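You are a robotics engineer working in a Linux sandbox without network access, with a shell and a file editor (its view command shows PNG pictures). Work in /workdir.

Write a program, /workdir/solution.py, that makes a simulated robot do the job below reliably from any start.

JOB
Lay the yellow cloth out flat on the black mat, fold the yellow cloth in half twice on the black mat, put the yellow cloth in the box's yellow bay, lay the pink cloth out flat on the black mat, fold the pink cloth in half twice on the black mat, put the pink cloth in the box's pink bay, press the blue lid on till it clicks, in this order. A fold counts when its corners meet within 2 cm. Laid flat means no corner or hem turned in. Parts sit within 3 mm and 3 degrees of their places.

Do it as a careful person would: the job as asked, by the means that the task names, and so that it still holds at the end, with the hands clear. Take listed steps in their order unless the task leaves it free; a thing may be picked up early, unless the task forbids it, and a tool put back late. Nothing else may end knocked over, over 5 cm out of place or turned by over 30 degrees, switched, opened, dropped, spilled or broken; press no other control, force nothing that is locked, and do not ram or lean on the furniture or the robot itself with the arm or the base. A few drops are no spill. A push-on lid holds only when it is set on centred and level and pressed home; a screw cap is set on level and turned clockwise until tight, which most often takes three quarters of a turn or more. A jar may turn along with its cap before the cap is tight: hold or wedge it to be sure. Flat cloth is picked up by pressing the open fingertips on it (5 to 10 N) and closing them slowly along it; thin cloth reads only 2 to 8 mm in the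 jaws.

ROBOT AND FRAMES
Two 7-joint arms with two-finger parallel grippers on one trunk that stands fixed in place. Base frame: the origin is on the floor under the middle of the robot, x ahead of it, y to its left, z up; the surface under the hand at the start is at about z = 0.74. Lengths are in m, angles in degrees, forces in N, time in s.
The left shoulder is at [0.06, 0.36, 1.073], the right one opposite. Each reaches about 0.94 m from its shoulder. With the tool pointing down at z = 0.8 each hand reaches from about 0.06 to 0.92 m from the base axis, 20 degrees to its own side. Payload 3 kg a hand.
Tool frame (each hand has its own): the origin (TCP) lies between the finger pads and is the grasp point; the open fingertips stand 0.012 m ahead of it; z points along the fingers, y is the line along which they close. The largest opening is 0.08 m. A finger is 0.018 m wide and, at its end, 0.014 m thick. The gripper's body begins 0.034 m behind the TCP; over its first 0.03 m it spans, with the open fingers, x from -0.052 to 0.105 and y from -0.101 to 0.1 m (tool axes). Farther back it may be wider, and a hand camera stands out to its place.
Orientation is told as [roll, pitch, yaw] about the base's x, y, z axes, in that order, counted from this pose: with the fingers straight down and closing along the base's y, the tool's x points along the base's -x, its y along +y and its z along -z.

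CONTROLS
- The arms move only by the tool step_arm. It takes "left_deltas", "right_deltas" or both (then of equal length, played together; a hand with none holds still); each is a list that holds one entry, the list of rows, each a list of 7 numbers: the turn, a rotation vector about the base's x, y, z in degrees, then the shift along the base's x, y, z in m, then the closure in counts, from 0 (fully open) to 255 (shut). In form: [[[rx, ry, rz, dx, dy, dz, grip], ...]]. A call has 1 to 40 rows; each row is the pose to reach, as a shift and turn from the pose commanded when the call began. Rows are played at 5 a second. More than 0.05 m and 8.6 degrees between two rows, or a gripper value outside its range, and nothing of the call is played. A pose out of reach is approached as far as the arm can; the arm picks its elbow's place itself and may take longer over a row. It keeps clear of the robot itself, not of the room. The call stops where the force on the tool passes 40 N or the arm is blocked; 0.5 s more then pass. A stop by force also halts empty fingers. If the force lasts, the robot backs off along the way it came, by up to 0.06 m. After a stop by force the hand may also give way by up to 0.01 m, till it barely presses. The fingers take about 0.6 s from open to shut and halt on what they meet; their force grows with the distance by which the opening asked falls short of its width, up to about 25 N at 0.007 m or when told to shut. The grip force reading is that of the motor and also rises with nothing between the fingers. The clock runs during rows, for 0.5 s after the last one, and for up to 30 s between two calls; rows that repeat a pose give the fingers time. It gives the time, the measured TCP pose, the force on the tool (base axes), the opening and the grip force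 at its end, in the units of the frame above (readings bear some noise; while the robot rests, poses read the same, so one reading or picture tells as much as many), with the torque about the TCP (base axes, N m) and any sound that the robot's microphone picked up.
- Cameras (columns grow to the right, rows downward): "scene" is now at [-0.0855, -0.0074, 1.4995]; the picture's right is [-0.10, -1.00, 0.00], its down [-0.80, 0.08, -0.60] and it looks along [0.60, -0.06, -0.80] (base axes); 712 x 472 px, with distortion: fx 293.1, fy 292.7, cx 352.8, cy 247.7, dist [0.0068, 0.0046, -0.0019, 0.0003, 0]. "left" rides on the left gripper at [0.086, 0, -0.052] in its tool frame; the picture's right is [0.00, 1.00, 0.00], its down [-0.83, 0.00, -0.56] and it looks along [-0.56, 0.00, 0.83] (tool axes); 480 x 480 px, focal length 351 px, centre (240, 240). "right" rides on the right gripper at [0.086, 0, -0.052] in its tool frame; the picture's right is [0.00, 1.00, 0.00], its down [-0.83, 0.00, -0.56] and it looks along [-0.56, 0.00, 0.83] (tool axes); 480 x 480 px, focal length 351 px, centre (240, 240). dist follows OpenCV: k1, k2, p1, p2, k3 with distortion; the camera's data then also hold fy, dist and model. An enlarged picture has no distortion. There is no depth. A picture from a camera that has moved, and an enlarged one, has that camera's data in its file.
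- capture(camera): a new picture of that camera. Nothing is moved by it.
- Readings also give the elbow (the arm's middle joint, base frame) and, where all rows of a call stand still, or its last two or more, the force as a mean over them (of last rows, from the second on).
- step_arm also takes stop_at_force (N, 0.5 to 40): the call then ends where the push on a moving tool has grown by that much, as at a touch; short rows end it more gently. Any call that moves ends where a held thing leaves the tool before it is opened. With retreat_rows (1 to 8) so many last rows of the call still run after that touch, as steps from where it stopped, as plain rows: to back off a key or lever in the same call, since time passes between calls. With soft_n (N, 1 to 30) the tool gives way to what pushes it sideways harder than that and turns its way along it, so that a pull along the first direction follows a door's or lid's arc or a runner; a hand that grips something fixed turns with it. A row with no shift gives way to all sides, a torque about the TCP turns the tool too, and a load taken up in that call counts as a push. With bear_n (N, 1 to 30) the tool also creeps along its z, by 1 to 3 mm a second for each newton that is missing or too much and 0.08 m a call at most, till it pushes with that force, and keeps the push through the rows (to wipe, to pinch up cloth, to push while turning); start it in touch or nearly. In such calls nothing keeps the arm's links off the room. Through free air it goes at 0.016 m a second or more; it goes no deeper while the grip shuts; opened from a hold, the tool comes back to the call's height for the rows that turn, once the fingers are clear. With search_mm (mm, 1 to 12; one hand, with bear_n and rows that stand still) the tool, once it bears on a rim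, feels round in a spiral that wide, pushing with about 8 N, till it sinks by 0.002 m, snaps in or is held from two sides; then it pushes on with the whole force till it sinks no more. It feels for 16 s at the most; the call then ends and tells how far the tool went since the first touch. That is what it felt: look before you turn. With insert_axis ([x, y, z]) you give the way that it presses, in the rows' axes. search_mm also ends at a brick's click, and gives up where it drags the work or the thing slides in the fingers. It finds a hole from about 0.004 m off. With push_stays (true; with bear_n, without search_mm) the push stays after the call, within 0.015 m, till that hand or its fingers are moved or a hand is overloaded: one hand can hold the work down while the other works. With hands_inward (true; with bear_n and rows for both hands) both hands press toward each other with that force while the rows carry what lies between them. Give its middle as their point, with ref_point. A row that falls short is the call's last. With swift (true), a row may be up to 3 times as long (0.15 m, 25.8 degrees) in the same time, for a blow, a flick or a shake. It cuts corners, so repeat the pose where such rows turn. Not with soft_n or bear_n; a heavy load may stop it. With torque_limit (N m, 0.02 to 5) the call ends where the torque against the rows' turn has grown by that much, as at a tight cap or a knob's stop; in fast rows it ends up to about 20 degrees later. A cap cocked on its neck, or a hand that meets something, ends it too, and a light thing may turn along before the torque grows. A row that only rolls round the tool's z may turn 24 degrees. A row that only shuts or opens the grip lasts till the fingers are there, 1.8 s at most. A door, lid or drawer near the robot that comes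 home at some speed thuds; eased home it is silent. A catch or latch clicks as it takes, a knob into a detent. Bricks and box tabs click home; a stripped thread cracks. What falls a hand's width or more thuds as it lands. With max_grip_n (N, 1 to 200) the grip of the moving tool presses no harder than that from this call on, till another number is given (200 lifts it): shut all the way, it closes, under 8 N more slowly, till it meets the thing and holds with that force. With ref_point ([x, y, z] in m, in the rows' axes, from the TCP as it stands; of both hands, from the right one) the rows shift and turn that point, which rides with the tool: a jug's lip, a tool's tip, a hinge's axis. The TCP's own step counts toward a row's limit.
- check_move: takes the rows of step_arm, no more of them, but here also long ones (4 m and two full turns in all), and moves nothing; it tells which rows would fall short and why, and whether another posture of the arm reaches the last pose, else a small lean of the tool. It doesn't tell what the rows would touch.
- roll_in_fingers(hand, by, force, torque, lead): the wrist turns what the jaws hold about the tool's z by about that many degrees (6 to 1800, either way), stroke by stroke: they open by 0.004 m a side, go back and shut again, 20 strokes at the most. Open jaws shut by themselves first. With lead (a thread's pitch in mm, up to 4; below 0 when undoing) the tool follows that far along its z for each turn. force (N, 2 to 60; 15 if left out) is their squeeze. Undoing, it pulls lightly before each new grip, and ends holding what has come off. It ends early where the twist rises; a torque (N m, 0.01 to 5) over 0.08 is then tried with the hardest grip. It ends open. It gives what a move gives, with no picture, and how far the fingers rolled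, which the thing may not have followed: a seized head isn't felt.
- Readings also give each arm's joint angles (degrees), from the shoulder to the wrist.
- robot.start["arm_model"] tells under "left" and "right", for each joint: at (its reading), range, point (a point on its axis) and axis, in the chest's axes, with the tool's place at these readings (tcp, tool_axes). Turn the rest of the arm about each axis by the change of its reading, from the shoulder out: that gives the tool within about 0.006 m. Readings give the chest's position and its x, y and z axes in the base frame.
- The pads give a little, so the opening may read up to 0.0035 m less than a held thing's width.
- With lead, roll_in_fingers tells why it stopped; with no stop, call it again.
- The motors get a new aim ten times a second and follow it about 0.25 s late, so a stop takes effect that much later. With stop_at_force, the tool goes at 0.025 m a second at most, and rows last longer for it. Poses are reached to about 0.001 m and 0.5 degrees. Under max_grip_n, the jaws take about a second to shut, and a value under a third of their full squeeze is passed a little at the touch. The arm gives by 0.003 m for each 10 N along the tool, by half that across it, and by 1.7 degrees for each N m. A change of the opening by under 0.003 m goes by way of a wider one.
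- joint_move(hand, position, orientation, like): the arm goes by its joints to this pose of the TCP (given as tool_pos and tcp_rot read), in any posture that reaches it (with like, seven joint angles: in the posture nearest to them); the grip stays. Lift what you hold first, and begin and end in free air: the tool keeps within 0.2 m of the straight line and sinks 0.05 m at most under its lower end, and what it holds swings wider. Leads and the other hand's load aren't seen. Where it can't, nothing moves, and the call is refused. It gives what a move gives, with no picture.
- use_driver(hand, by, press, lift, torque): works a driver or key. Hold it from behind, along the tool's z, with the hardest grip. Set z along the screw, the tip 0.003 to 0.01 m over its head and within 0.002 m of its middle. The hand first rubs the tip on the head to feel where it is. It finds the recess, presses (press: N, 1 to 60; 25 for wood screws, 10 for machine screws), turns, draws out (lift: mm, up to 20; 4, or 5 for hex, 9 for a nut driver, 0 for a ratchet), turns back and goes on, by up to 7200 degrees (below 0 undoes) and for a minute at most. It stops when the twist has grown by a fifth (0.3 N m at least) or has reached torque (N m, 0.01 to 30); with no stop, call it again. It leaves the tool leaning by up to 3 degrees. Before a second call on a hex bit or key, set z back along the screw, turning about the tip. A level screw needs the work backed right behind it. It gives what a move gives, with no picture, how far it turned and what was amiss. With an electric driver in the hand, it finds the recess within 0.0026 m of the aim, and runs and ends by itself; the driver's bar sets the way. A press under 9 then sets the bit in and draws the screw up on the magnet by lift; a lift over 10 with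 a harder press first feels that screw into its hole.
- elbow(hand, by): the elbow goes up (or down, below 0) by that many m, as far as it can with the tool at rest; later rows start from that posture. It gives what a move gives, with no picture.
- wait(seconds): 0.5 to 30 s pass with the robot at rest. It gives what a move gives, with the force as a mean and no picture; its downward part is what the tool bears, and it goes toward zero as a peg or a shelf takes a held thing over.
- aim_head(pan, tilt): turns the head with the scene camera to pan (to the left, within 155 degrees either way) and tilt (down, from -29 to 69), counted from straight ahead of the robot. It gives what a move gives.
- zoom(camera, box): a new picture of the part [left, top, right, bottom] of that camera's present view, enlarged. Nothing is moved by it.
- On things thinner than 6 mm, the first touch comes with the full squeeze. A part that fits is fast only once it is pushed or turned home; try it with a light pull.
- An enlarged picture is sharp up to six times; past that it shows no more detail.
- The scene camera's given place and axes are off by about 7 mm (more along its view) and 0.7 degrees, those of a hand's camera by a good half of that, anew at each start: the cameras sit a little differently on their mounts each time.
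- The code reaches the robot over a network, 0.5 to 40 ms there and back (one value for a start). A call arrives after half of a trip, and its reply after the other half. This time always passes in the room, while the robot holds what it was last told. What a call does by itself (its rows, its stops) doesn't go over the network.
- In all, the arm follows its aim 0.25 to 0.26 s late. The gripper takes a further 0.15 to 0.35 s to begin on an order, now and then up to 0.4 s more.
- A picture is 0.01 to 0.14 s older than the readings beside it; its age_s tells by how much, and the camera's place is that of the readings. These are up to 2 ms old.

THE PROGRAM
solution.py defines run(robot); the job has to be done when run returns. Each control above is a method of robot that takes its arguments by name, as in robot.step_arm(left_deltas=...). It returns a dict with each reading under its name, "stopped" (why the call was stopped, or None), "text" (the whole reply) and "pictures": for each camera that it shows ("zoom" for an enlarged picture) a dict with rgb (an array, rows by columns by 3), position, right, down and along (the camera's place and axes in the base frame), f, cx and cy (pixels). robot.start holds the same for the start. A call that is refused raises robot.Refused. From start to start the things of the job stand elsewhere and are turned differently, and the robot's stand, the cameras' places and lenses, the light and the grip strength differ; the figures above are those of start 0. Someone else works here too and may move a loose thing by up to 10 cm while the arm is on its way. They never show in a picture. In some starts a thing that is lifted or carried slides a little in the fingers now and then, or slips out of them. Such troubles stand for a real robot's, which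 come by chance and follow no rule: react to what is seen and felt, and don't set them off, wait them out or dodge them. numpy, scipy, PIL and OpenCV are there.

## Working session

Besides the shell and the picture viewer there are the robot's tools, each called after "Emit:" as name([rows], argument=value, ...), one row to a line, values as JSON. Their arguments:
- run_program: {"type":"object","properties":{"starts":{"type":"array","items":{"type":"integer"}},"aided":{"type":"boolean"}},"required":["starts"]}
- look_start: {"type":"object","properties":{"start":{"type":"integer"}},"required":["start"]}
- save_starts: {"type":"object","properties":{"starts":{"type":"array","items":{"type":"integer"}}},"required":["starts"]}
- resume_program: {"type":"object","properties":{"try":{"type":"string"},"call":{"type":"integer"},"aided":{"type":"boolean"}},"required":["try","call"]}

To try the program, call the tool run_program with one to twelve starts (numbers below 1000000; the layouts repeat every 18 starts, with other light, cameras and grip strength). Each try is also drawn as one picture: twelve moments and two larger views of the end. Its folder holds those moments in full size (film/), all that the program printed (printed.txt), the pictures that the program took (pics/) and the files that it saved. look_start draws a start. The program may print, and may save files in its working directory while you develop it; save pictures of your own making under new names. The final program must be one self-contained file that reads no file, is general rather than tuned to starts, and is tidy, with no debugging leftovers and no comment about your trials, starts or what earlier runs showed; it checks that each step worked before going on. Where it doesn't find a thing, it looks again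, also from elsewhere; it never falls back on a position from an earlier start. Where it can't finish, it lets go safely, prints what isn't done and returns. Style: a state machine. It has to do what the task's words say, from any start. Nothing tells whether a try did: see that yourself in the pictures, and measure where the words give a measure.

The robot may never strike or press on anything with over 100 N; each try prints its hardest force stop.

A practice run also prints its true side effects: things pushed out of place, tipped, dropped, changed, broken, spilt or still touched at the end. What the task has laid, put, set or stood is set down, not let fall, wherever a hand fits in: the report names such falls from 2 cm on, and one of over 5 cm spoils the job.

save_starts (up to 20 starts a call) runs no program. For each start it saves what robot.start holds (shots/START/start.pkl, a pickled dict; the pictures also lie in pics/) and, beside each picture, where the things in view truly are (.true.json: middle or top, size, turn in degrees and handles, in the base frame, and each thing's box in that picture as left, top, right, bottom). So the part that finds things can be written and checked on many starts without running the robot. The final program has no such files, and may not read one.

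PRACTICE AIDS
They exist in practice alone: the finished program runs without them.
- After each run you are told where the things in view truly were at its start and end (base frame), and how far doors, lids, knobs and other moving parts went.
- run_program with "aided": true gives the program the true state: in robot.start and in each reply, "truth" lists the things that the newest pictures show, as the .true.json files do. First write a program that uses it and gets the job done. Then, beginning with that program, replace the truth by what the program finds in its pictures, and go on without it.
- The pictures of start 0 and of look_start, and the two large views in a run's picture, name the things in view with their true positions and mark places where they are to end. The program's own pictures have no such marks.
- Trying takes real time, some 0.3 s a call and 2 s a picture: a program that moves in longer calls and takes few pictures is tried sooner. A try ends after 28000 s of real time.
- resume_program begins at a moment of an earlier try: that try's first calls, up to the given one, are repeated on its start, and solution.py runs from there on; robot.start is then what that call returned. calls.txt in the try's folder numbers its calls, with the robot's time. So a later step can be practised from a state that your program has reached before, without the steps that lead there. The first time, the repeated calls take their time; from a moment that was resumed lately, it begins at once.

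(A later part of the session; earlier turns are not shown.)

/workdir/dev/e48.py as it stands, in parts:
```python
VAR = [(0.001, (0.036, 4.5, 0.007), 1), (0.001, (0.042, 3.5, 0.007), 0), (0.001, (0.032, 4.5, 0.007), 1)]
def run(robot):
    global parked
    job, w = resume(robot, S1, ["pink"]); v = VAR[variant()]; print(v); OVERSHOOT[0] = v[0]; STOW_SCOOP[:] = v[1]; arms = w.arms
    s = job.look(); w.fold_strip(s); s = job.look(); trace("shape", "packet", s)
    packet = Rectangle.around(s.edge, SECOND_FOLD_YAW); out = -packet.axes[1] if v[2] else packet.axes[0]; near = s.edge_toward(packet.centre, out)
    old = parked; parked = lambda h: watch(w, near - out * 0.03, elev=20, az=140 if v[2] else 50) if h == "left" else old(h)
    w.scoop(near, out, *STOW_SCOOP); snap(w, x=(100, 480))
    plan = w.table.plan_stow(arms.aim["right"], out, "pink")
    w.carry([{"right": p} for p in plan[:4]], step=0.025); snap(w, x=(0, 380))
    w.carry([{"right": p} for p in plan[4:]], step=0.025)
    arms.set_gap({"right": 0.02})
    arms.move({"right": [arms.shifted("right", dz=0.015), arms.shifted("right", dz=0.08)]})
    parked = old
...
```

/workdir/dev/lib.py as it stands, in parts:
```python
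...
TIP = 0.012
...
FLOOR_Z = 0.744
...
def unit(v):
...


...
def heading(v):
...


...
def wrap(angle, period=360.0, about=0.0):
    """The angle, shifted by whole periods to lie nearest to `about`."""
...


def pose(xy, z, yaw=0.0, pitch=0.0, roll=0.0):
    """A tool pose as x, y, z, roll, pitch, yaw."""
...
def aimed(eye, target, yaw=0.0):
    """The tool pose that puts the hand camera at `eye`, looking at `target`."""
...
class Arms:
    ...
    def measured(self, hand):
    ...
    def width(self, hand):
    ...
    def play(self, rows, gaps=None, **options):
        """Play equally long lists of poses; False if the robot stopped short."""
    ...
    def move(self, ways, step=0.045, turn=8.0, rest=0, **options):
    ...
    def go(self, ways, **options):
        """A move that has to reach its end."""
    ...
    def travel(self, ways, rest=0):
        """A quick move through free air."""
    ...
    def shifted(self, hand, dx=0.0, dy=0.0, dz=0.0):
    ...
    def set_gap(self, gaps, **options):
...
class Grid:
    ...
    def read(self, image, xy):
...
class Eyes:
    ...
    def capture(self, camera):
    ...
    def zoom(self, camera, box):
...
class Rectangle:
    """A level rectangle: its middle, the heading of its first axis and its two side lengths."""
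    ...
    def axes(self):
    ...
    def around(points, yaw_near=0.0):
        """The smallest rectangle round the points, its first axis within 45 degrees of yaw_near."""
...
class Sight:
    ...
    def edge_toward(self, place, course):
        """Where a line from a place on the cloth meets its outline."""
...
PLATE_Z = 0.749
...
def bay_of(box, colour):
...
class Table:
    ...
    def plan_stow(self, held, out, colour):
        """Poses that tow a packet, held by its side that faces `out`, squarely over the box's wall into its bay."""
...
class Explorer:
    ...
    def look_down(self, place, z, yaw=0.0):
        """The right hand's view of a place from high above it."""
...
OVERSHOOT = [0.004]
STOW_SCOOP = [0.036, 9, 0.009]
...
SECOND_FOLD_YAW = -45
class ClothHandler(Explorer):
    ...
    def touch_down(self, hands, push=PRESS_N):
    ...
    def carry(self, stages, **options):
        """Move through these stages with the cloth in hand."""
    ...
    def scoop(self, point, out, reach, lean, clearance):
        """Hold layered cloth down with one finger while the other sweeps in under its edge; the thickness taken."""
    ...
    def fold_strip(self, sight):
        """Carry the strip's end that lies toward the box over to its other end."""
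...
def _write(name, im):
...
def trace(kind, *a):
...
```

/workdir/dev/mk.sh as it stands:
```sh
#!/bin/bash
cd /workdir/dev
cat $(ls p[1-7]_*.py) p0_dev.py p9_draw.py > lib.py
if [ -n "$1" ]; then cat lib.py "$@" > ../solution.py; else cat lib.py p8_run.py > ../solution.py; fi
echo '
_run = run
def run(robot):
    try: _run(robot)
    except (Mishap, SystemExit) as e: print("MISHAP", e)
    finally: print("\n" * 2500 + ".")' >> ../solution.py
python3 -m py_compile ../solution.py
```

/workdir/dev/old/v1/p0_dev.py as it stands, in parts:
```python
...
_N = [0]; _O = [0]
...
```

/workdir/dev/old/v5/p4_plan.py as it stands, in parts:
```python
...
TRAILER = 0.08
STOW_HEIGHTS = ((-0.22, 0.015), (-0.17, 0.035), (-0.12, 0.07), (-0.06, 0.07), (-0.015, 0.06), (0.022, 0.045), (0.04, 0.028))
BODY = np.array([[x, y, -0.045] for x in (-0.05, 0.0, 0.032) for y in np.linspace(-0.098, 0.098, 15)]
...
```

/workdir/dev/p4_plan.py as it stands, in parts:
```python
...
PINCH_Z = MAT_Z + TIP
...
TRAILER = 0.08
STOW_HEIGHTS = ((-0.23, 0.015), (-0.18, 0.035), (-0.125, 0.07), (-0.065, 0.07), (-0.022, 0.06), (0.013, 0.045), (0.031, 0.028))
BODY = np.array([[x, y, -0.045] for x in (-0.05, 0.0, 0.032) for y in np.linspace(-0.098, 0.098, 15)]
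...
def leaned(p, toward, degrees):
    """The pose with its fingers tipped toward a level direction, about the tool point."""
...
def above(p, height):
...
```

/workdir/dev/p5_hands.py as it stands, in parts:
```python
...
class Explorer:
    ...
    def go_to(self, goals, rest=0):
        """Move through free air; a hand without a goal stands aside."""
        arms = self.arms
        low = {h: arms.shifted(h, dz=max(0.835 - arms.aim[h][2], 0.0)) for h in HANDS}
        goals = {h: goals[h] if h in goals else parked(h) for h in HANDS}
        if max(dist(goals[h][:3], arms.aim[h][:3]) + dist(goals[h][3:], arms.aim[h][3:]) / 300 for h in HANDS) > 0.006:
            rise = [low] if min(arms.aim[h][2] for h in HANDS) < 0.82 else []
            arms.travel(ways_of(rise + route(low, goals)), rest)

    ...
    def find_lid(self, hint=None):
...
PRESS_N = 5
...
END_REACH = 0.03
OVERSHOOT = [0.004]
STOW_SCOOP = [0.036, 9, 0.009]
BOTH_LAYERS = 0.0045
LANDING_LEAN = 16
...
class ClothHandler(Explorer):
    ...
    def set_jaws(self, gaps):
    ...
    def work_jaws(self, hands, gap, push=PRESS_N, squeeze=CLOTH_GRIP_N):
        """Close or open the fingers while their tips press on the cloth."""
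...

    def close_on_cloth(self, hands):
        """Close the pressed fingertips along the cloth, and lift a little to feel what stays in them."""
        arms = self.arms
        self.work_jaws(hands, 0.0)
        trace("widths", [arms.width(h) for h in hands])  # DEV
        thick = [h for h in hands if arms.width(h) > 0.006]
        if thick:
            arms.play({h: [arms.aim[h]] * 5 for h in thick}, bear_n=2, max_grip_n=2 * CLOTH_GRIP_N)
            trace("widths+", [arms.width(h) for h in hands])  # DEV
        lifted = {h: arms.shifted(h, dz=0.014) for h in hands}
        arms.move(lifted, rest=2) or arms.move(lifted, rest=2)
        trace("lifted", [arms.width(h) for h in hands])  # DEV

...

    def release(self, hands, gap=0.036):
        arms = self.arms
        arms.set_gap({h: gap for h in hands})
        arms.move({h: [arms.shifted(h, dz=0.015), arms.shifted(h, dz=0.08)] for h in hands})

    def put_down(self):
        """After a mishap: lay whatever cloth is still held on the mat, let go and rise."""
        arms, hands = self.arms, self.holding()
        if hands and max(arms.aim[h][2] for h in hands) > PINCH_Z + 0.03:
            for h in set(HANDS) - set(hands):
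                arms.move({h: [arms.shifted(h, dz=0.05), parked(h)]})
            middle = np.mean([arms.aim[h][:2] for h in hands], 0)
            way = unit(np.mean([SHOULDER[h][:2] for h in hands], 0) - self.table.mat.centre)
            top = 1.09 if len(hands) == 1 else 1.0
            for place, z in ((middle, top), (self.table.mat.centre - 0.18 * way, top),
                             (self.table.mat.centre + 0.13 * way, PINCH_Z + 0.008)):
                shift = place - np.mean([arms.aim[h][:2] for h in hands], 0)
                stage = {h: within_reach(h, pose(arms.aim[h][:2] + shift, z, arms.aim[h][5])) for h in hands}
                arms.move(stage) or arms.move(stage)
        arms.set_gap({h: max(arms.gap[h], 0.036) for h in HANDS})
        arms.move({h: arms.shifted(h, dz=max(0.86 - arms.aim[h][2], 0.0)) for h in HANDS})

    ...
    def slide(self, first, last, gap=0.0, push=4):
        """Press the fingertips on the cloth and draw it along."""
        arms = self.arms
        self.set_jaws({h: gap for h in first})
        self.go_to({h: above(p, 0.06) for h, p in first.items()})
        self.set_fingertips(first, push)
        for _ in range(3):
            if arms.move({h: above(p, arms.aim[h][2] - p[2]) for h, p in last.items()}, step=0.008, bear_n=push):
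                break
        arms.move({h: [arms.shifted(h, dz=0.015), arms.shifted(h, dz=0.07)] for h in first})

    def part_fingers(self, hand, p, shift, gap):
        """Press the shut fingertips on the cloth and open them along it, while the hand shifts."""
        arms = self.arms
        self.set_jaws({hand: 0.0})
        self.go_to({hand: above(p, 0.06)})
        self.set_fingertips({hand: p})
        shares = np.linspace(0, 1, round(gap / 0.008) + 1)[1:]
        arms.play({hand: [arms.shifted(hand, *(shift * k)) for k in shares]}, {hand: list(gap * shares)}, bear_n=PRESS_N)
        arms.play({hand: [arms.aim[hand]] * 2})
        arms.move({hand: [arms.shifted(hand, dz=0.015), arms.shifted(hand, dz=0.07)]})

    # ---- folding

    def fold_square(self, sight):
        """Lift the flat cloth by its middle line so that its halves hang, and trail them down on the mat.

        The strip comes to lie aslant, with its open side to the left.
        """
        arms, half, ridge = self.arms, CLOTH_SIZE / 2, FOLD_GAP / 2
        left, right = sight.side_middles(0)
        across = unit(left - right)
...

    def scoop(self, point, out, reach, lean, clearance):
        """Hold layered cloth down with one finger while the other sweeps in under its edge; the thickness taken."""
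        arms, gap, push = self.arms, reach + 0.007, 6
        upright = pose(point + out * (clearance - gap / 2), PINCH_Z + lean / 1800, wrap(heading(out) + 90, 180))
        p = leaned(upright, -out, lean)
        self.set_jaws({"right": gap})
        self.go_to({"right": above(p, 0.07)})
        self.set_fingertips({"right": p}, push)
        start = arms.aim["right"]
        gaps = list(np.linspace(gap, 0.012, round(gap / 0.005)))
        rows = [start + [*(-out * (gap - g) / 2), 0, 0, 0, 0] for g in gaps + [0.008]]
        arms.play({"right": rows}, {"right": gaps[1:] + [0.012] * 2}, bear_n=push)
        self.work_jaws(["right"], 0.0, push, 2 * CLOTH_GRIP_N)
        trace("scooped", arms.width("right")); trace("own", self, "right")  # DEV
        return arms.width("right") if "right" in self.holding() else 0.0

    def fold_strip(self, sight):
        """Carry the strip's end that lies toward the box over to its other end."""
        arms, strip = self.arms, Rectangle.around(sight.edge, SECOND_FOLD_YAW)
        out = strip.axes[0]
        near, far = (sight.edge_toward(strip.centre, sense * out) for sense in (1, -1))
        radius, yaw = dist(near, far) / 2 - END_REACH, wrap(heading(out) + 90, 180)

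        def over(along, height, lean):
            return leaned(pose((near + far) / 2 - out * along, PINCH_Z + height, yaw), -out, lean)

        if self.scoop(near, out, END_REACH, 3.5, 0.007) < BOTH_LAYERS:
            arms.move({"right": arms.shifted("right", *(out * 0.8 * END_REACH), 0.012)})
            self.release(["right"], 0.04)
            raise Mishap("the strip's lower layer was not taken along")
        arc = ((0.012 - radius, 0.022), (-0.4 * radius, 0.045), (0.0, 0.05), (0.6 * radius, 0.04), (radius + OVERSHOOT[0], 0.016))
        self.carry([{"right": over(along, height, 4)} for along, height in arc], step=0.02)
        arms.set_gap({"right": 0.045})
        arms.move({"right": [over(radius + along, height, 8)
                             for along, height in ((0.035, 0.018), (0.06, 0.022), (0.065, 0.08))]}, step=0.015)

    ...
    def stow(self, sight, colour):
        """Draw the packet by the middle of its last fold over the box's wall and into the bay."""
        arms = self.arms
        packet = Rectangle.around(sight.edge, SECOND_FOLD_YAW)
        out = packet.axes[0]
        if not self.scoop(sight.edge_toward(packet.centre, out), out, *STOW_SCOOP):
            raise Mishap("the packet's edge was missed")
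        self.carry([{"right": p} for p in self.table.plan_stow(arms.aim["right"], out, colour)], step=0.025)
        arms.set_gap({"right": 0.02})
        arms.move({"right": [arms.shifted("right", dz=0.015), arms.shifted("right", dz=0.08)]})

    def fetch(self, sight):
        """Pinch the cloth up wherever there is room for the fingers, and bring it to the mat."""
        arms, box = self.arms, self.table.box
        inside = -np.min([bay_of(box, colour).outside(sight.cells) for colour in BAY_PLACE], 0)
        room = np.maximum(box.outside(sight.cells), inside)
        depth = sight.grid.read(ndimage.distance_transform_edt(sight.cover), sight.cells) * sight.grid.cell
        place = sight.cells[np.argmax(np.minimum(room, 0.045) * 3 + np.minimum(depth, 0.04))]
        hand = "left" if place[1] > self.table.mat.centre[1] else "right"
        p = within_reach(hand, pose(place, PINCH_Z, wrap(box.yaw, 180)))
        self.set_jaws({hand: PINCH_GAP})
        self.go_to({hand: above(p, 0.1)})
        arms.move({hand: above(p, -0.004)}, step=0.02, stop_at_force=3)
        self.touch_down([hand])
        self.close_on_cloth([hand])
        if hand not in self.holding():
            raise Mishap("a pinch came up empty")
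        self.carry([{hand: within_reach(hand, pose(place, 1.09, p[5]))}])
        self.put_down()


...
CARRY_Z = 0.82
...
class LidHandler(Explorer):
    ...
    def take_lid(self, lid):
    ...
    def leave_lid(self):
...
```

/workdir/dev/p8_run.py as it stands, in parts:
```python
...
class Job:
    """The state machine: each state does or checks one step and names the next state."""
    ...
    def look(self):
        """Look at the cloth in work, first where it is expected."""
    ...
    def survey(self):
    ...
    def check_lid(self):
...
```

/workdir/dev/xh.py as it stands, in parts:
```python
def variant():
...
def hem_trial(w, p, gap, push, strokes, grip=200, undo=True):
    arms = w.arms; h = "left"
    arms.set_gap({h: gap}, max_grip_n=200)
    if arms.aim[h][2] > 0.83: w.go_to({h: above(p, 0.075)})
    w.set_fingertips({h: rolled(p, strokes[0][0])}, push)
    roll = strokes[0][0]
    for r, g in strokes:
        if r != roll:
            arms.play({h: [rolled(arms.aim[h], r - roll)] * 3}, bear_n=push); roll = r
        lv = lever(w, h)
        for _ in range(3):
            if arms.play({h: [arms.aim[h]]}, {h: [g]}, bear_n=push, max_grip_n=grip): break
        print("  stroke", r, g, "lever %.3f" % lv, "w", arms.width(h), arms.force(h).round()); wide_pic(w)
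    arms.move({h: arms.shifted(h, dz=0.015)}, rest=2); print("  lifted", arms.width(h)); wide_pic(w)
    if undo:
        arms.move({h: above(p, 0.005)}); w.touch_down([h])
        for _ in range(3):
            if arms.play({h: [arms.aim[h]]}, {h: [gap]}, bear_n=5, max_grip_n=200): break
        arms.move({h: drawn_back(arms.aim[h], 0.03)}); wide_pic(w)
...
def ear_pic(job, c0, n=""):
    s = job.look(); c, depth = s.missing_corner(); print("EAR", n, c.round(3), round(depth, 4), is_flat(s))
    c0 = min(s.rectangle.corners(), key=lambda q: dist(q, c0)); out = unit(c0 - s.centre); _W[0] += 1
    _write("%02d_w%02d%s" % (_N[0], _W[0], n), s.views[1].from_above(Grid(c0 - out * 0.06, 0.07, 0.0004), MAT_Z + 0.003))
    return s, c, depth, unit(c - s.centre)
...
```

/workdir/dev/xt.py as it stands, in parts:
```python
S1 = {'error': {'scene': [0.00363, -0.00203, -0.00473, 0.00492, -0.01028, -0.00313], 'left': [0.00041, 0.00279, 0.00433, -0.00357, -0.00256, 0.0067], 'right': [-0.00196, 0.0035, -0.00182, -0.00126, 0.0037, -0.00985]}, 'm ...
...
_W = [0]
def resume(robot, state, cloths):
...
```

View /workdir/dev/m.png

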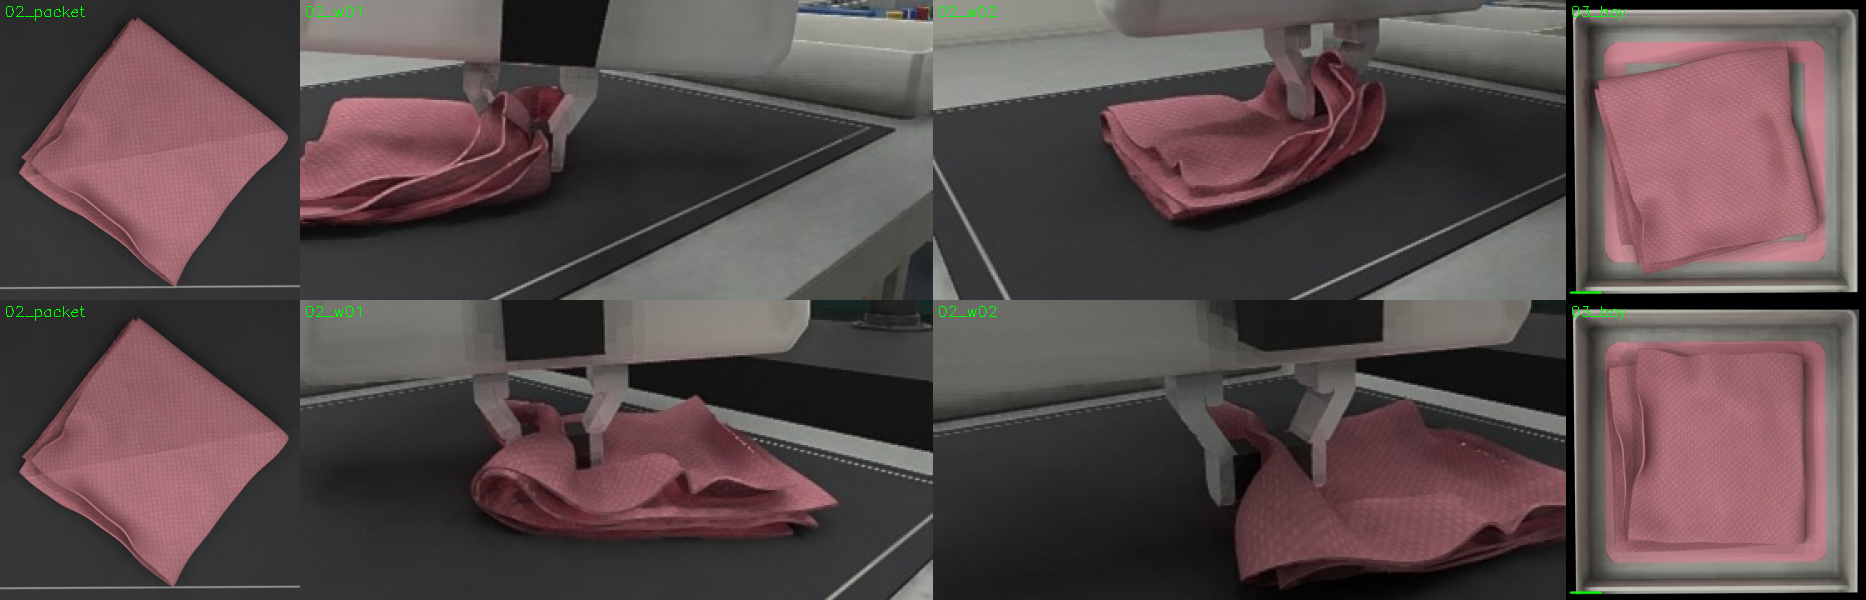

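```bash
cd /workdir/dev; sed -i 's/^VAR = .*/VAR = [(0.001, (0.032, 4.5, 0.007), 1), (0.0, (0.040, 3.5, 0.007), 1), (0.002, (0.036, 3.5, 0.007), 1)]/' e48.py;  echo 0 > variant.txt; ./mk.sh p8_run.py xt.py xh.py e48.py
```

```text
(no output)
```

Emit:
resume_program(try="056_start1", call=254)

```text
start 1: the program ran to its end; ended at 348 s after 44 calls; force stops 0; side effects: none; picture: runs/102_start1/film.png
truly, at the start (base frame, m): yellow cloth middle [0.449, 0.402, 0.761]; black mat top [0.545, 0.07, 0.742], turned -90.0 degrees; box's yellow bay top [0.467, -0.205, 0.744], turned -90.0 degrees; pink cloth middle [0.72, 0.404, 0.755]; box's pink bay top [0.642, -0.205, 0.744], turned -90.0 degrees; blue lid middle [0.555, -0.412, 0.757], turned -93.0 degrees; grey wipe box middle [0.555, -0.205, 0.76], turned -90.0 degrees; folded work t-shirt middle [0.575, 0.728, 0.769], turned -89.0 degrees; folded work t-shirt middle [0.571, 0.718, 0.749], turned -91.0 degrees
truly, at the end (base frame, m): yellow cloth middle [0.449, 0.402, 0.761]; black mat top [0.545, 0.07, 0.742], turned -90.0 degrees; box's yellow bay top [0.467, -0.205, 0.744], turned -90.0 degrees; pink cloth middle [0.645, -0.174, 0.752]; box's pink bay top [0.642, -0.205, 0.744], turned -90.0 degrees; blue lid middle [0.555, -0.412, 0.757], turned -93.0 degrees; grey wipe box middle [0.555, -0.205, 0.76], turned -90.0 degrees










































































































































































































































































































































































































































































































































































































































































































































































































































































































































































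























































































































































































































































































































































































































































































































































































































































































































































































































































































































































































































































































































































































































































































































































































































































































































































































































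.
```

Emit:
resume_program(try="056_start1", call=254)

```text
start 1: the program ran to its end; ended at 344 s after 44 calls; force stops 0; side effects: none; picture: runs/103_start1/film.png
truly, at the start (base frame, m): yellow cloth middle [0.449, 0.402, 0.761]; black mat top [0.545, 0.07, 0.742], turned -90.0 degrees; box's yellow bay top [0.467, -0.205, 0.744], turned -90.0 degrees; pink cloth middle [0.72, 0.404, 0.755]; box's pink bay top [0.642, -0.205, 0.744], turned -90.0 degrees; blue lid middle [0.555, -0.412, 0.757], turned -93.0 degrees; grey wipe box middle [0.555, -0.205, 0.76], turned -90.0 degrees; folded work t-shirt middle [0.575, 0.728, 0.769], turned -89.0 degrees; folded work t-shirt middle [0.571, 0.718, 0.749], turned -91.0 degrees
truly, at the end (base frame, m): black mat top [0.545, 0.07, 0.742], turned -90.0 degrees; box's yellow bay top [0.467, -0.205, 0.744], turned -90.0 degrees; pink cloth middle [0.639, -0.198, 0.752]; box's pink bay top [0.642, -0.205, 0.744], turned -90.0 degrees; blue lid middle [0.555, -0.412, 0.757], turned -93.0 degrees; grey wipe box middle [0.555, -0.205, 0.76], turned -90.0 degrees







































































































































































































































































































































































































































































































































































































































































































































































































































































































































































































































































































































































































































































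


























































































































































































































































































































































































































































































































































































































































































































































































































































































































































































































































































































































































































































































































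.
```

Emit:
resume_program(try="056_start1", call=254)

```text
start 1: the program ran to its end; ended at 346 s after 42 calls; force stops 0; side effects: none; picture: runs/104_start1/film.png
truly, at the start (base frame, m): yellow cloth middle [0.449, 0.402, 0.761]; black mat top [0.545, 0.07, 0.742], turned -90.0 degrees; box's yellow bay top [0.467, -0.205, 0.744], turned -90.0 degrees; pink cloth middle [0.72, 0.404, 0.755]; box's pink bay top [0.642, -0.205, 0.744], turned -90.0 degrees; blue lid middle [0.555, -0.412, 0.757], turned -93.0 degrees; grey wipe box middle [0.555, -0.205, 0.76], turned -90.0 degrees; folded work t-shirt middle [0.575, 0.728, 0.769], turned -89.0 degrees; folded work t-shirt middle [0.571, 0.718, 0.749], turned -91.0 degrees
truly, at the end (base frame, m): yellow cloth middle [0.449, 0.402, 0.761]; black mat top [0.545, 0.07, 0.742], turned -90.0 degrees; box's yellow bay top [0.467, -0.205, 0.744], turned -90.0 degrees; pink cloth middle [0.647, -0.194, 0.752]; box's pink bay top [0.642, -0.205, 0.744], turned -90.0 degrees; blue lid middle [0.555, -0.412, 0.757], turned -93.0 degrees; grey wipe box middle [0.555, -0.205, 0.76], turned -90.0 degrees




























































































































































































































































































































































































































































































































































































































































































































































































































































































































































































































































































































































































































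





































































































































































































































































































































































































































































































































































































































































































































































































































































































































































































































































































































































































































































































































































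.
```

```bash
cd /workdir/dev; rm -f m.png; F=""; for d in $(ls -d ../runs/* | tail -3); do ./log.sh $d; grep '^ *area' $d/printed.txt | tail -1;  F="$F $(ls -tr $d/*.jpg | grep -v 'own')"; done; python3 mont.py 4 300 $F
```

```text
VARIANT 0;(1, (32, 4.5, 7), 1);a319;scooped 62;a161;scooped 22;

   area 0.0161 [0.1303 0.128 ] yaw -38 fill 0.963 at [0.48  0.121]
VARIANT 1;(, (4, 3.5, 7), 1);a319;scooped 76;a162;scooped 3;

   . t=328.8 r72 L [0.352, 0.181, 0.846] [0, -40, -40] F[0, 0, 0] w0.0795 e[-0.12, 0.14, 1.24] R [0.468, 0.091, 0.758] [4, 0, -38] F[0, -1, 3] w0.0118 e[0.21, -0.14, 1.26] {'bear_n': 6} STOP: row 10 (right hand): the held thinleft
   area 0.0162 [0.1286 0.1299] yaw -38 fill 0.966 at [0.486 0.116]
VARIANT 2;(2, (36, 3.5, 7), 1);a319;scooped 52;a161;scooped 31;MISHAP a pose was out of reach;

   . t=346.1 r119 L [0.404, 0.354, 0.982] [0, -17, -17] F[0, -1, 0] w0.0795 e[0.09, 0.42, 1.39] R [0.664, -0.219, 0.948] [0, 20, 0] F[0, 0, 1] w0.0799 e[0.29, -0.3, 1.3] {'swift': True}  left hand out of reach, : row 3 (row 3: joi
MISHAP a pose was out of reach
   area 0.0161 [0.1304 0.1284] yaw -38 fill 0.961 at [0.48  0.121]
```

View /workdir/dev/m.png

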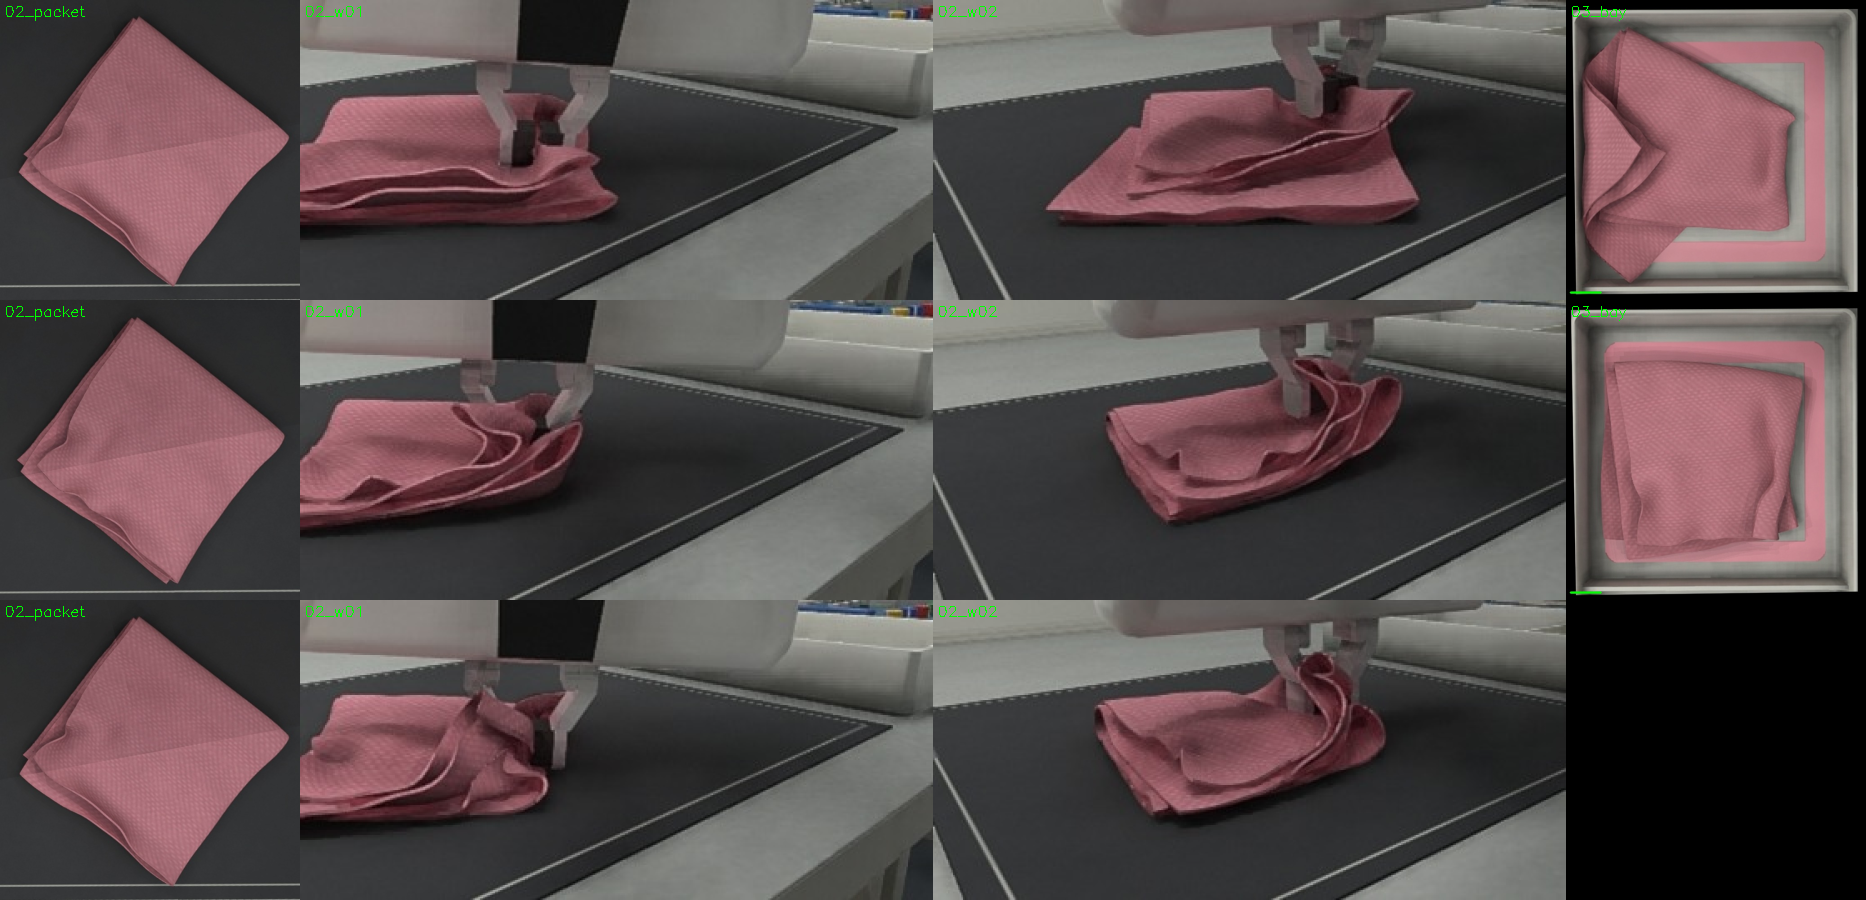

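```bash
cd /workdir/dev; cat > e48.py <<'EOF'
VAR = [(0.001, (0.036, 3.5, 0.007), 0.036, 1.0), (0.001, (0.042, 3.5, 0.007), 0.04, 1.0), (0.001, (0.030, 3.5, 0.007), 0.03, 1.0)]
def run(robot):
    global parked
    job, w = resume(robot, S1, ["pink"]); v = VAR[variant()]; print(v); OVERSHOOT[0] = v[0]; STOW_SCOOP[:] = v[1]; arms = w.arms
    s = job.look(); w.fold_strip(s); s = job.look()
    packet = Rectangle.around(s.edge, SECOND_FOLD_YAW); out = packet.axes[0]; near = s.edge_toward(packet.centre, out)
    bay = bay_of(w.table.box, "pink")
    old = parked; parked = lambda h: pose((0.4, 0.3), 1.0) if h == "left" else old(h)
    w.scoop(near, out, *STOW_SCOOP)
    plan = w.table.plan_stow(arms.aim["right"], out, "pink")
    w.carry([{"right": p + [0, -0.008 * min(i / 10, 1), 0, 0, 0, 0]} for i, p in enumerate(plan)], step=0.025)
    arms.travel({"left": aimed([bay.centre[0] - 0.16, bay.centre[1] + 0.16, 0.97], [*bay.centre, 0.75], -45)}, rest=1)
    def pic(): _W[0] += 1; _write("%02d_w%02d" % (_N[0], _W[0]), w.eyes.zoom("left", [120, 120, 360, 360]).rgb[::-1, ::-1])
    pic()
    w.touch_down(["right"], 4); pic()
    gap = v[2]; start = arms.aim["right"]; back = w.table.box.axes[1]
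    gaps = list(np.linspace(0.005, gap, 7))
    arms.play({"right": [start + [*(back * v[3] * (g - 0.005) / 2), 0, 0, 0, 0] for g in gaps + [gap]]}, {"right": gaps[1:] + [gap] * 2}, bear_n=4, max_grip_n=200); pic()
    arms.move({"right": [arms.shifted("right", dz=0.015), arms.shifted("right", dz=0.08)]})
    parked = old
    view = w.look_down(bay.centre, FLOOR_Z, bay.yaw); trace("inbay", w, view, bay)
EOF
echo 0 > variant.txt; ./mk.sh p8_run.py xt.py xh.py e48.py
```

```text
(no output)
```

Emit:
resume_program(try="056_start1", call=254)

```text
start 1: the program ran to its end; ended at 311 s after 20 calls; force stops 0; side effects: none; picture: runs/105_start1/film.png
truly, at the start (base frame, m): yellow cloth middle [0.449, 0.402, 0.761]; black mat top [0.545, 0.07, 0.742], turned -90.0 degrees; box's yellow bay top [0.467, -0.205, 0.744], turned -90.0 degrees; pink cloth middle [0.72, 0.404, 0.755]; box's pink bay top [0.642, -0.205, 0.744], turned -90.0 degrees; blue lid middle [0.555, -0.412, 0.757], turned -93.0 degrees; grey wipe box middle [0.555, -0.205, 0.76], turned -90.0 degrees; folded work t-shirt middle [0.575, 0.728, 0.769], turned -89.0 degrees; folded work t-shirt middle [0.571, 0.718, 0.749], turned -91.0 degrees
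truly, at the end (base frame, m): yellow cloth middle [0.449, 0.402, 0.761]; black mat top [0.545, 0.07, 0.742], turned -90.0 degrees; box's yellow bay top [0.467, -0.205, 0.744], turned -90.0 degrees; pink cloth middle [0.557, 0.063, 0.746]; box's pink bay top [0.642, -0.205, 0.744], turned -90.0 degrees; blue lid middle [0.555, -0.412, 0.757], turned -93.0 degrees; grey wipe box middle [0.555, -0.205, 0.76], turned -90.0 degrees; folded work t-shirt middle [0.575, 0.728, 0.769], turned -89.0 degrees; folded work t-shirt middle [0.571, 0.718, 0.749], turned -91.0 degrees




























































































































































































































































































































































































































































































































































































































































































































































































































































































































































































































































































































































































































































































































































































































































































































































































































































































































































































































































































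





































































































































































































































































































































































































































































































































































































































































































.
```

Emit:
resume_program(try="056_start1", call=254)

```text
start 1: the program ran to its end; ended at 345 s after 37 calls; force stops 0; side effects: wipe pink is still touched; picture: runs/106_start1/film.png
truly, at the start (base frame, m): yellow cloth middle [0.449, 0.402, 0.761]; black mat top [0.545, 0.07, 0.742], turned -90.0 degrees; box's yellow bay top [0.467, -0.205, 0.744], turned -90.0 degrees; pink cloth middle [0.72, 0.404, 0.755]; box's pink bay top [0.642, -0.205, 0.744], turned -90.0 degrees; blue lid middle [0.555, -0.412, 0.757], turned -93.0 degrees; grey wipe box middle [0.555, -0.205, 0.76], turned -90.0 degrees; folded work t-shirt middle [0.575, 0.728, 0.769], turned -89.0 degrees; folded work t-shirt middle [0.571, 0.718, 0.749], turned -91.0 degrees
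truly, at the end (base frame, m): yellow cloth middle [0.449, 0.402, 0.761]; black mat top [0.545, 0.07, 0.742], turned -90.0 degrees; box's yellow bay top [0.467, -0.205, 0.744], turned -90.0 degrees; pink cloth middle [0.644, -0.216, 0.753]; box's pink bay top [0.642, -0.205, 0.744], turned -90.0 degrees; blue lid middle [0.555, -0.412, 0.757], turned -93.0 degrees; grey wipe box middle [0.555, -0.205, 0.76], turned -90.0 degrees; yellow knob middle [0.565, -0.615, 0.749], turned -160.0 degrees; dimmer board middle [0.665, -0.695, 0.764], turned -86.0 degrees







































































































































































































































































































































































































































































































































































































































































































































































































































































































































































































































































































































































































































































































































































































































































































































































































































































































































































































































































































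


























































































































































































































































































































































































































































































































































































































































































.
```

```bash
cd /workdir/dev; rm -f m.png; F=""; for d in $(ls -d ../runs/* | tail -2); do ./log.sh $d; grep '^ *area' $d/printed.txt | tail -1;  F="$F $(ls -tr $d/*.jpg | grep -v 'own')"; done; python3 mont.py 4 440 $F
```

```text
VARIANT 0;(1, (36, 3.5, 7), 36, 1.0);a319;scooped 34;MISHAP the strip's lower layer was not taken along;

   area 0.0319 [0.258  0.1262] yaw -40 fill 0.979 at [0.539 0.075]
VARIANT 1;(1, (42, 3.5, 7), 4, 1.0);a318;scooped 62;a160;scooped 66;MISHAP a pose was out of reach;

   . t=344.7 r127 L [0.534, -0.071, 0.942] [0, -11, -40] F[1, 0, 0] w0.0795 e[0.19, 0.22, 1.34] R [0.64, -0.247, 0.765] [0, 0, 0] F[0, 0, 0] w0.0062 e[0.3, -0.25, 1.27] {'swift': True}  left hand out of reach, : row 6 (row 6: the 
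MISHAP a pose was out of reach
   area 0.0160 [0.1288 0.1292] yaw -38 fill 0.963 at [0.481 0.12 ]
Traceback (most recent call last):
  File "/workdir/dev/mont.py", line 13, in <module>
    mont([f for f in sys.argv[3:] if os.path.exists(f)], '/workdir/dev/m.png', int(sys.argv[1]), int(sys.argv[2]))
    ~~~~^^^^^^^^^^^^^^^^^^^^^^^^^^^^^^^^^^^^^^^^^^^^^^^^^^^^^^^^^^^^^^^^^^^^^^^^^^^^^^^^^^^^^^^^^^^^^^^^^^^^^^^^^^
  File "/workdir/dev/mont.py", line 10, in mont
    W = max(r.shape[1] for r in rows)
ValueError: max() iterable argument is empty
```

View /workdir/dev/m.png

```text
The path /workdir/dev/m.png does not exist. Please provide a valid path.
```

```bash
cd /workdir/dev; python3 - <<'EOF'
s=open("e48.py").read()
s=s.replace('''    arms.travel({"left": aimed([bay.centre[0] - 0.16, bay.centre[1] + 0.16, 0.97], [*bay.centre, 0.75], -45)}, rest=1)\n''','')
s=s.replace('''w.eyes.zoom("left", [120, 120, 360, 360]).rgb[::-1, ::-1]''','''w.eyes.capture("right").rgb''')
s=s.replace('''    old = parked; parked = lambda h: pose((0.4, 0.3), 1.0) if h == "left" else old(h)\n''','').replace("    parked = old\n","")
s=s.replace("    s = job.look(); w.fold_strip(s); s = job.look()\n","""    for _ in range(3):
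        try: w.fold_strip(job.look()); break
        except Mishap as e: print(e)
    s = job.look()
""")
open("e48.py","w").write(s)
EOF
echo 0 > variant.txt; ./mk.sh p8_run.py xt.py xh.py e48.py
```

```text
(no output)
```

Emit:
resume_program(try="056_start1", call=254)

```text
start 1: the program ran to its end; ended at 340 s after 45 calls; force stops 0; side effects: none; picture: runs/107_start1/film.png
truly, at the start (base frame, m): yellow cloth middle [0.449, 0.402, 0.761]; black mat top [0.545, 0.07, 0.742], turned -90.0 degrees; box's yellow bay top [0.467, -0.205, 0.744], turned -90.0 degrees; pink cloth middle [0.72, 0.404, 0.755]; box's pink bay top [0.642, -0.205, 0.744], turned -90.0 degrees; blue lid middle [0.555, -0.412, 0.757], turned -93.0 degrees; grey wipe box middle [0.555, -0.205, 0.76], turned -90.0 degrees; folded work t-shirt middle [0.575, 0.728, 0.769], turned -89.0 degrees; folded work t-shirt middle [0.571, 0.718, 0.749], turned -91.0 degrees
truly, at the end (base frame, m): yellow cloth middle [0.449, 0.402, 0.761]; black mat top [0.545, 0.07, 0.742], turned -90.0 degrees; box's yellow bay top [0.467, -0.205, 0.744], turned -90.0 degrees; pink cloth middle [0.643, -0.205, 0.75]; box's pink bay top [0.642, -0.205, 0.744], turned -90.0 degrees; blue lid middle [0.555, -0.412, 0.757], turned -93.0 degrees; grey wipe box middle [0.555, -0.205, 0.76], turned -90.0 degrees; folded work t-shirt middle [0.575, 0.728, 0.769], turned -89.0 degrees; folded work t-shirt middle [0.571, 0.718, 0.749], turned -91.0 degrees

















































































































































































































































































































































































































































































































































































































































































































































































































































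
















































































































































































































































































































































































































































































































































































































































































































































































































































































































































































































































































































































































































































































































































































































































































































































































































































































































































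.
```

Emit:
resume_program(try="056_start1", call=254)

```text
start 1: the program ran to its end; ended at 343 s after 46 calls; force stops 0; side effects: none; picture: runs/108_start1/film.png
truly, at the start (base frame, m): yellow cloth middle [0.449, 0.402, 0.761]; black mat top [0.545, 0.07, 0.742], turned -90.0 degrees; box's yellow bay top [0.467, -0.205, 0.744], turned -90.0 degrees; pink cloth middle [0.72, 0.404, 0.755]; box's pink bay top [0.642, -0.205, 0.744], turned -90.0 degrees; blue lid middle [0.555, -0.412, 0.757], turned -93.0 degrees; grey wipe box middle [0.555, -0.205, 0.76], turned -90.0 degrees; folded work t-shirt middle [0.575, 0.728, 0.769], turned -89.0 degrees; folded work t-shirt middle [0.571, 0.718, 0.749], turned -91.0 degrees
truly, at the end (base frame, m): yellow cloth middle [0.449, 0.402, 0.761]; black mat top [0.545, 0.07, 0.742], turned -90.0 degrees; box's yellow bay top [0.467, -0.205, 0.744], turned -90.0 degrees; pink cloth middle [0.645, -0.207, 0.75]; box's pink bay top [0.642, -0.205, 0.744], turned -90.0 degrees; blue lid middle [0.555, -0.412, 0.757], turned -93.0 degrees; grey wipe box middle [0.555, -0.205, 0.76], turned -90.0 degrees; folded work t-shirt middle [0.575, 0.728, 0.769], turned -89.0 degrees; folded work t-shirt middle [0.571, 0.718, 0.749], turned -91.0 degrees













































































































































































































































































































































































































































































































































































































































































































































































































































































































































































































































































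




















































































































































































































































































































































































































































































































































































































































































































































































































































































































































































































































































































































































































































































































































































































































































































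.
```

```bash
cd /workdir/dev; rm -f m.png; F=""; for d in $(ls -d ../runs/* | tail -2); do ./log.sh $d; grep '^ *area' $d/printed.txt | tail -1;  F="$F $(ls -tr $d/*.jpg | grep -v 'own')"; done; python3 mont.py 4 440 $F
```

```text
VARIANT 0;(1, (36, 3.5, 7), 36, 1.0);a319;scooped 58;a160;scooped 113;

   area 0.0160 [0.1283 0.1289] yaw -38 fill 0.966 at [0.481 0.12 ]
VARIANT 1;(1, (42, 3.5, 7), 4, 1.0);a319;scooped 6;a159;scooped 8;

   area 0.0159 [0.1283 0.1285] yaw -38 fill 0.965 at [0.482 0.119]
```

View /workdir/dev/m.png

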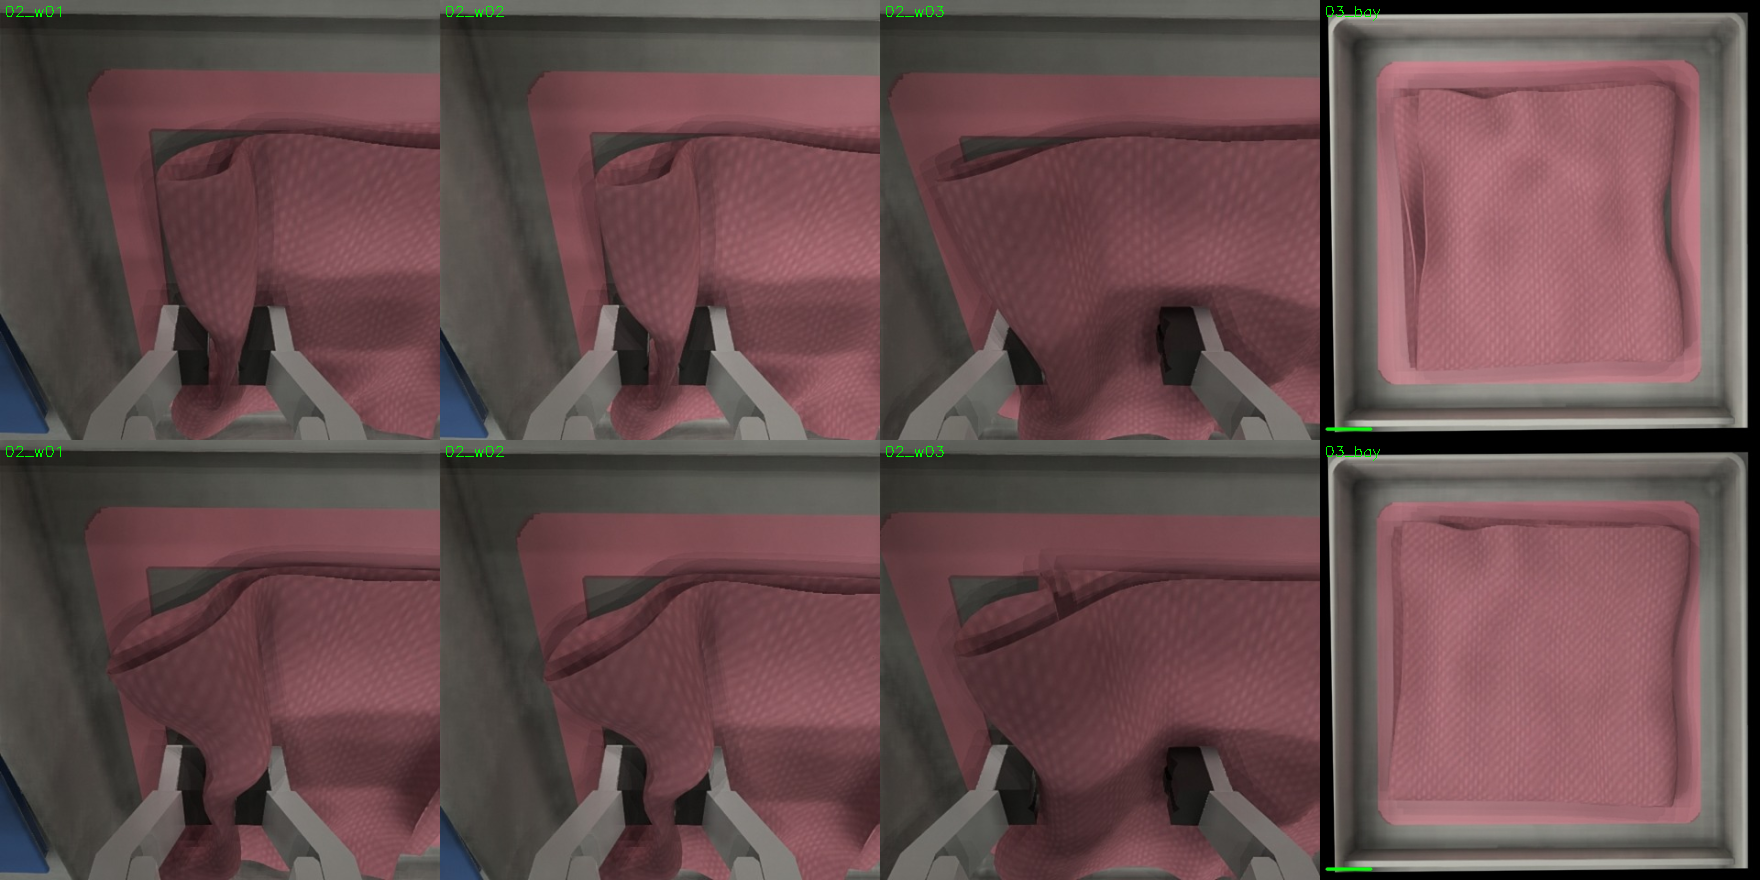

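```bash
cd /workdir/dev; python3 - <<'EOF'
def sub(f, a, b, n=1):
    s = open(f).read(); assert s.count(a) >= 1, (f, a[:60]); open(f, "w").write(s.replace(a, b, n))
def cut(f, a, b, new=""):
    s = open(f).read(); i = s.index(a); j = s.index(b, i) if b else len(s); open(f, "w").write(s[:i] + new + s[j:])
f = "p5_hands.py"
cut(f, '''        start = arms.aim["right"]
        gaps = list''', '''        self.work_jaws(["right"], 0.0, push''', '''        self.work_jaws_along("right", 0.012, -out * (gap - 0.008) / 2, push)
''')
sub(f, '''    def close_on_cloth(self''', '''    def work_jaws_along(self, hand, gap, shift, push=PRESS_N):
        """The same, in step with a shift of the hand; the jaws, which lag, get their orders one row early."""
        arms, first = self.arms, self.arms.width(hand)
        shares = np.linspace(0, 1, max(round(abs(gap - first) / 0.005), 1) + 1)
        arms.play({hand: [arms.shifted(hand, *(shift * share)) for share in shares]},
                  {hand: [first + (gap - first) * share for share in (*shares[1:], 1.0)]}, bear_n=push, max_grip_n=200)

    def close_on_cloth(self''')
cut(f, "        shares = np.linspace(0, 1, round(gap / 0.008)", "\n    # ---- folding", '''        self.work_jaws_along(hand, gap, shift)
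        self.lift_off([hand])
''')
sub(f, '''        arms = self.arms
        self.set_jaws({hand: 0.0})
        self.go_to({hand: above(p, 0.06)})''', '''        self.set_jaws({hand: 0.0})
        self.go_to({hand: above(p, 0.06)})''')
cut(f, "    def release(self", "    def put_down", '''    def lift_off(self, hands):
        arms = self.arms
        arms.move({h: [arms.shifted(h, dz=0.015), arms.shifted(h, dz=0.08)] for h in hands})

    def release(self, hands, gap=0.036):
        self.arms.set_gap({h: gap for h in hands})
        self.lift_off(hands)

''')
sub(f, '''        arms.move({h: [arms.shifted(h, dz=0.015), arms.shifted(h, dz=0.07)] for h in first})''', '''        self.lift_off(first)''')
sub(f, "(radius + OVERSHOOT[0], 0.016))", "(radius + 0.002, 0.016))")
sub(f, "OVERSHOOT = [0.004]\nSTOW_SCOOP = [0.036, 9, 0.009]\n", "PACKET_REACH = 0.042\n")
cut(f, "    def scoop(self", '''        self.set_jaws({"right": gap})''', '''    def scoop(self, point, out, reach):
        """Hold layered cloth down with one finger while the other sweeps in under its edge; the thickness taken."""
        arms, gap, push = self.arms, reach + 0.007, 6
        p = leaned(pose(point + out * (gap / 2 - reach), PINCH_Z + 0.002, wrap(heading(out) + 90, 180)), -out, 3.5)
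''')
sub(f, "self.scoop(near, out, END_REACH, 3.5, 0.007)", "self.scoop(near, out, END_REACH)")
sub(f, "out, *STOW_SCOOP)", "out, PACKET_REACH)")
cut(f, '''        self.carry([{"right": p} for p in self.table.plan_stow''', "    def fetch", '''        stages = [{"right": p} for p in self.table.plan_stow(arms.aim["right"], out, colour)]
        self.carry(stages, step=0.025)
        back = unit(stages[-2]["right"][:2] - stages[-1]["right"][:2])
        self.touch_down(["right"], 4)
        self.work_jaws_along("right", PACKET_REACH, back * (PACKET_REACH - 0.005) / 2, 4)
        self.lift_off(["right"])

''')
sub(f, '''"""Draw the packet by the middle of its last fold over the box's wall and into the bay."""''', '''"""Tow the packet by its last fold over the box's wall into the bay, and smooth out what the jaws gathered."""''')
sub("p4_plan.py", "((-0.23, 0.015), (-0.18, 0.035), (-0.125, 0.07), (-0.065, 0.07), (-0.022, 0.06), (0.013, 0.045), (0.031, 0.028))", "((-0.22, 0.015), (-0.17, 0.035), (-0.12, 0.07), (-0.06, 0.07), (-0.015, 0.06), (0.022, 0.045), (0.04, 0.028))")
EOF
python3 - <<'EOF'
import numpy as np
# the earlier pose: point + out*(clear - gap/2) with clear = .007, gap = reach+.007
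r=.03; g=r+.007; print(.007-g/2, g/2-r)
EOF
cat > e49.py <<'EOF'
def run(robot):
    job = Job(robot); w = job.worker; job.survey(); arms = w.arms
    lid = w.find_lid(); print("LID", lid.centre, lid.yaw, lid.plate_z, "BOX", w.table.box.centre, w.table.box.yaw)
    w.take_lid(lid); box = w.table.box
    lifted = arms.shifted("right", dz=max(CARRY_Z - arms.aim["right"][2], 0.01)); over = pose(box.centre, CARRY_Z, wrap(box.yaw, 180))
    arms.go({"right": [lifted, over]}, step=0.03, rest=3)
    print("OVER", arms.measured("right"))
    arms.move({"right": pose(box.centre, PLATE_Z + TIP - 0.004, over[5])}, step=0.005, stop_at_force=6)
    print(arms.measured("right"), arms.reply["right_moment"])
    for n in (8, 15, 30):
        arms.play({"right": [arms.aim["right"]] * 4}, bear_n=n); print(n, arms.measured("right"), arms.reply["right_moment"], arms.heard)
    w.leave_lid(); job.check_lid()
EOF
./mk.sh p8_run.py e49.py
```

```text
-0.0115 -0.0115
```

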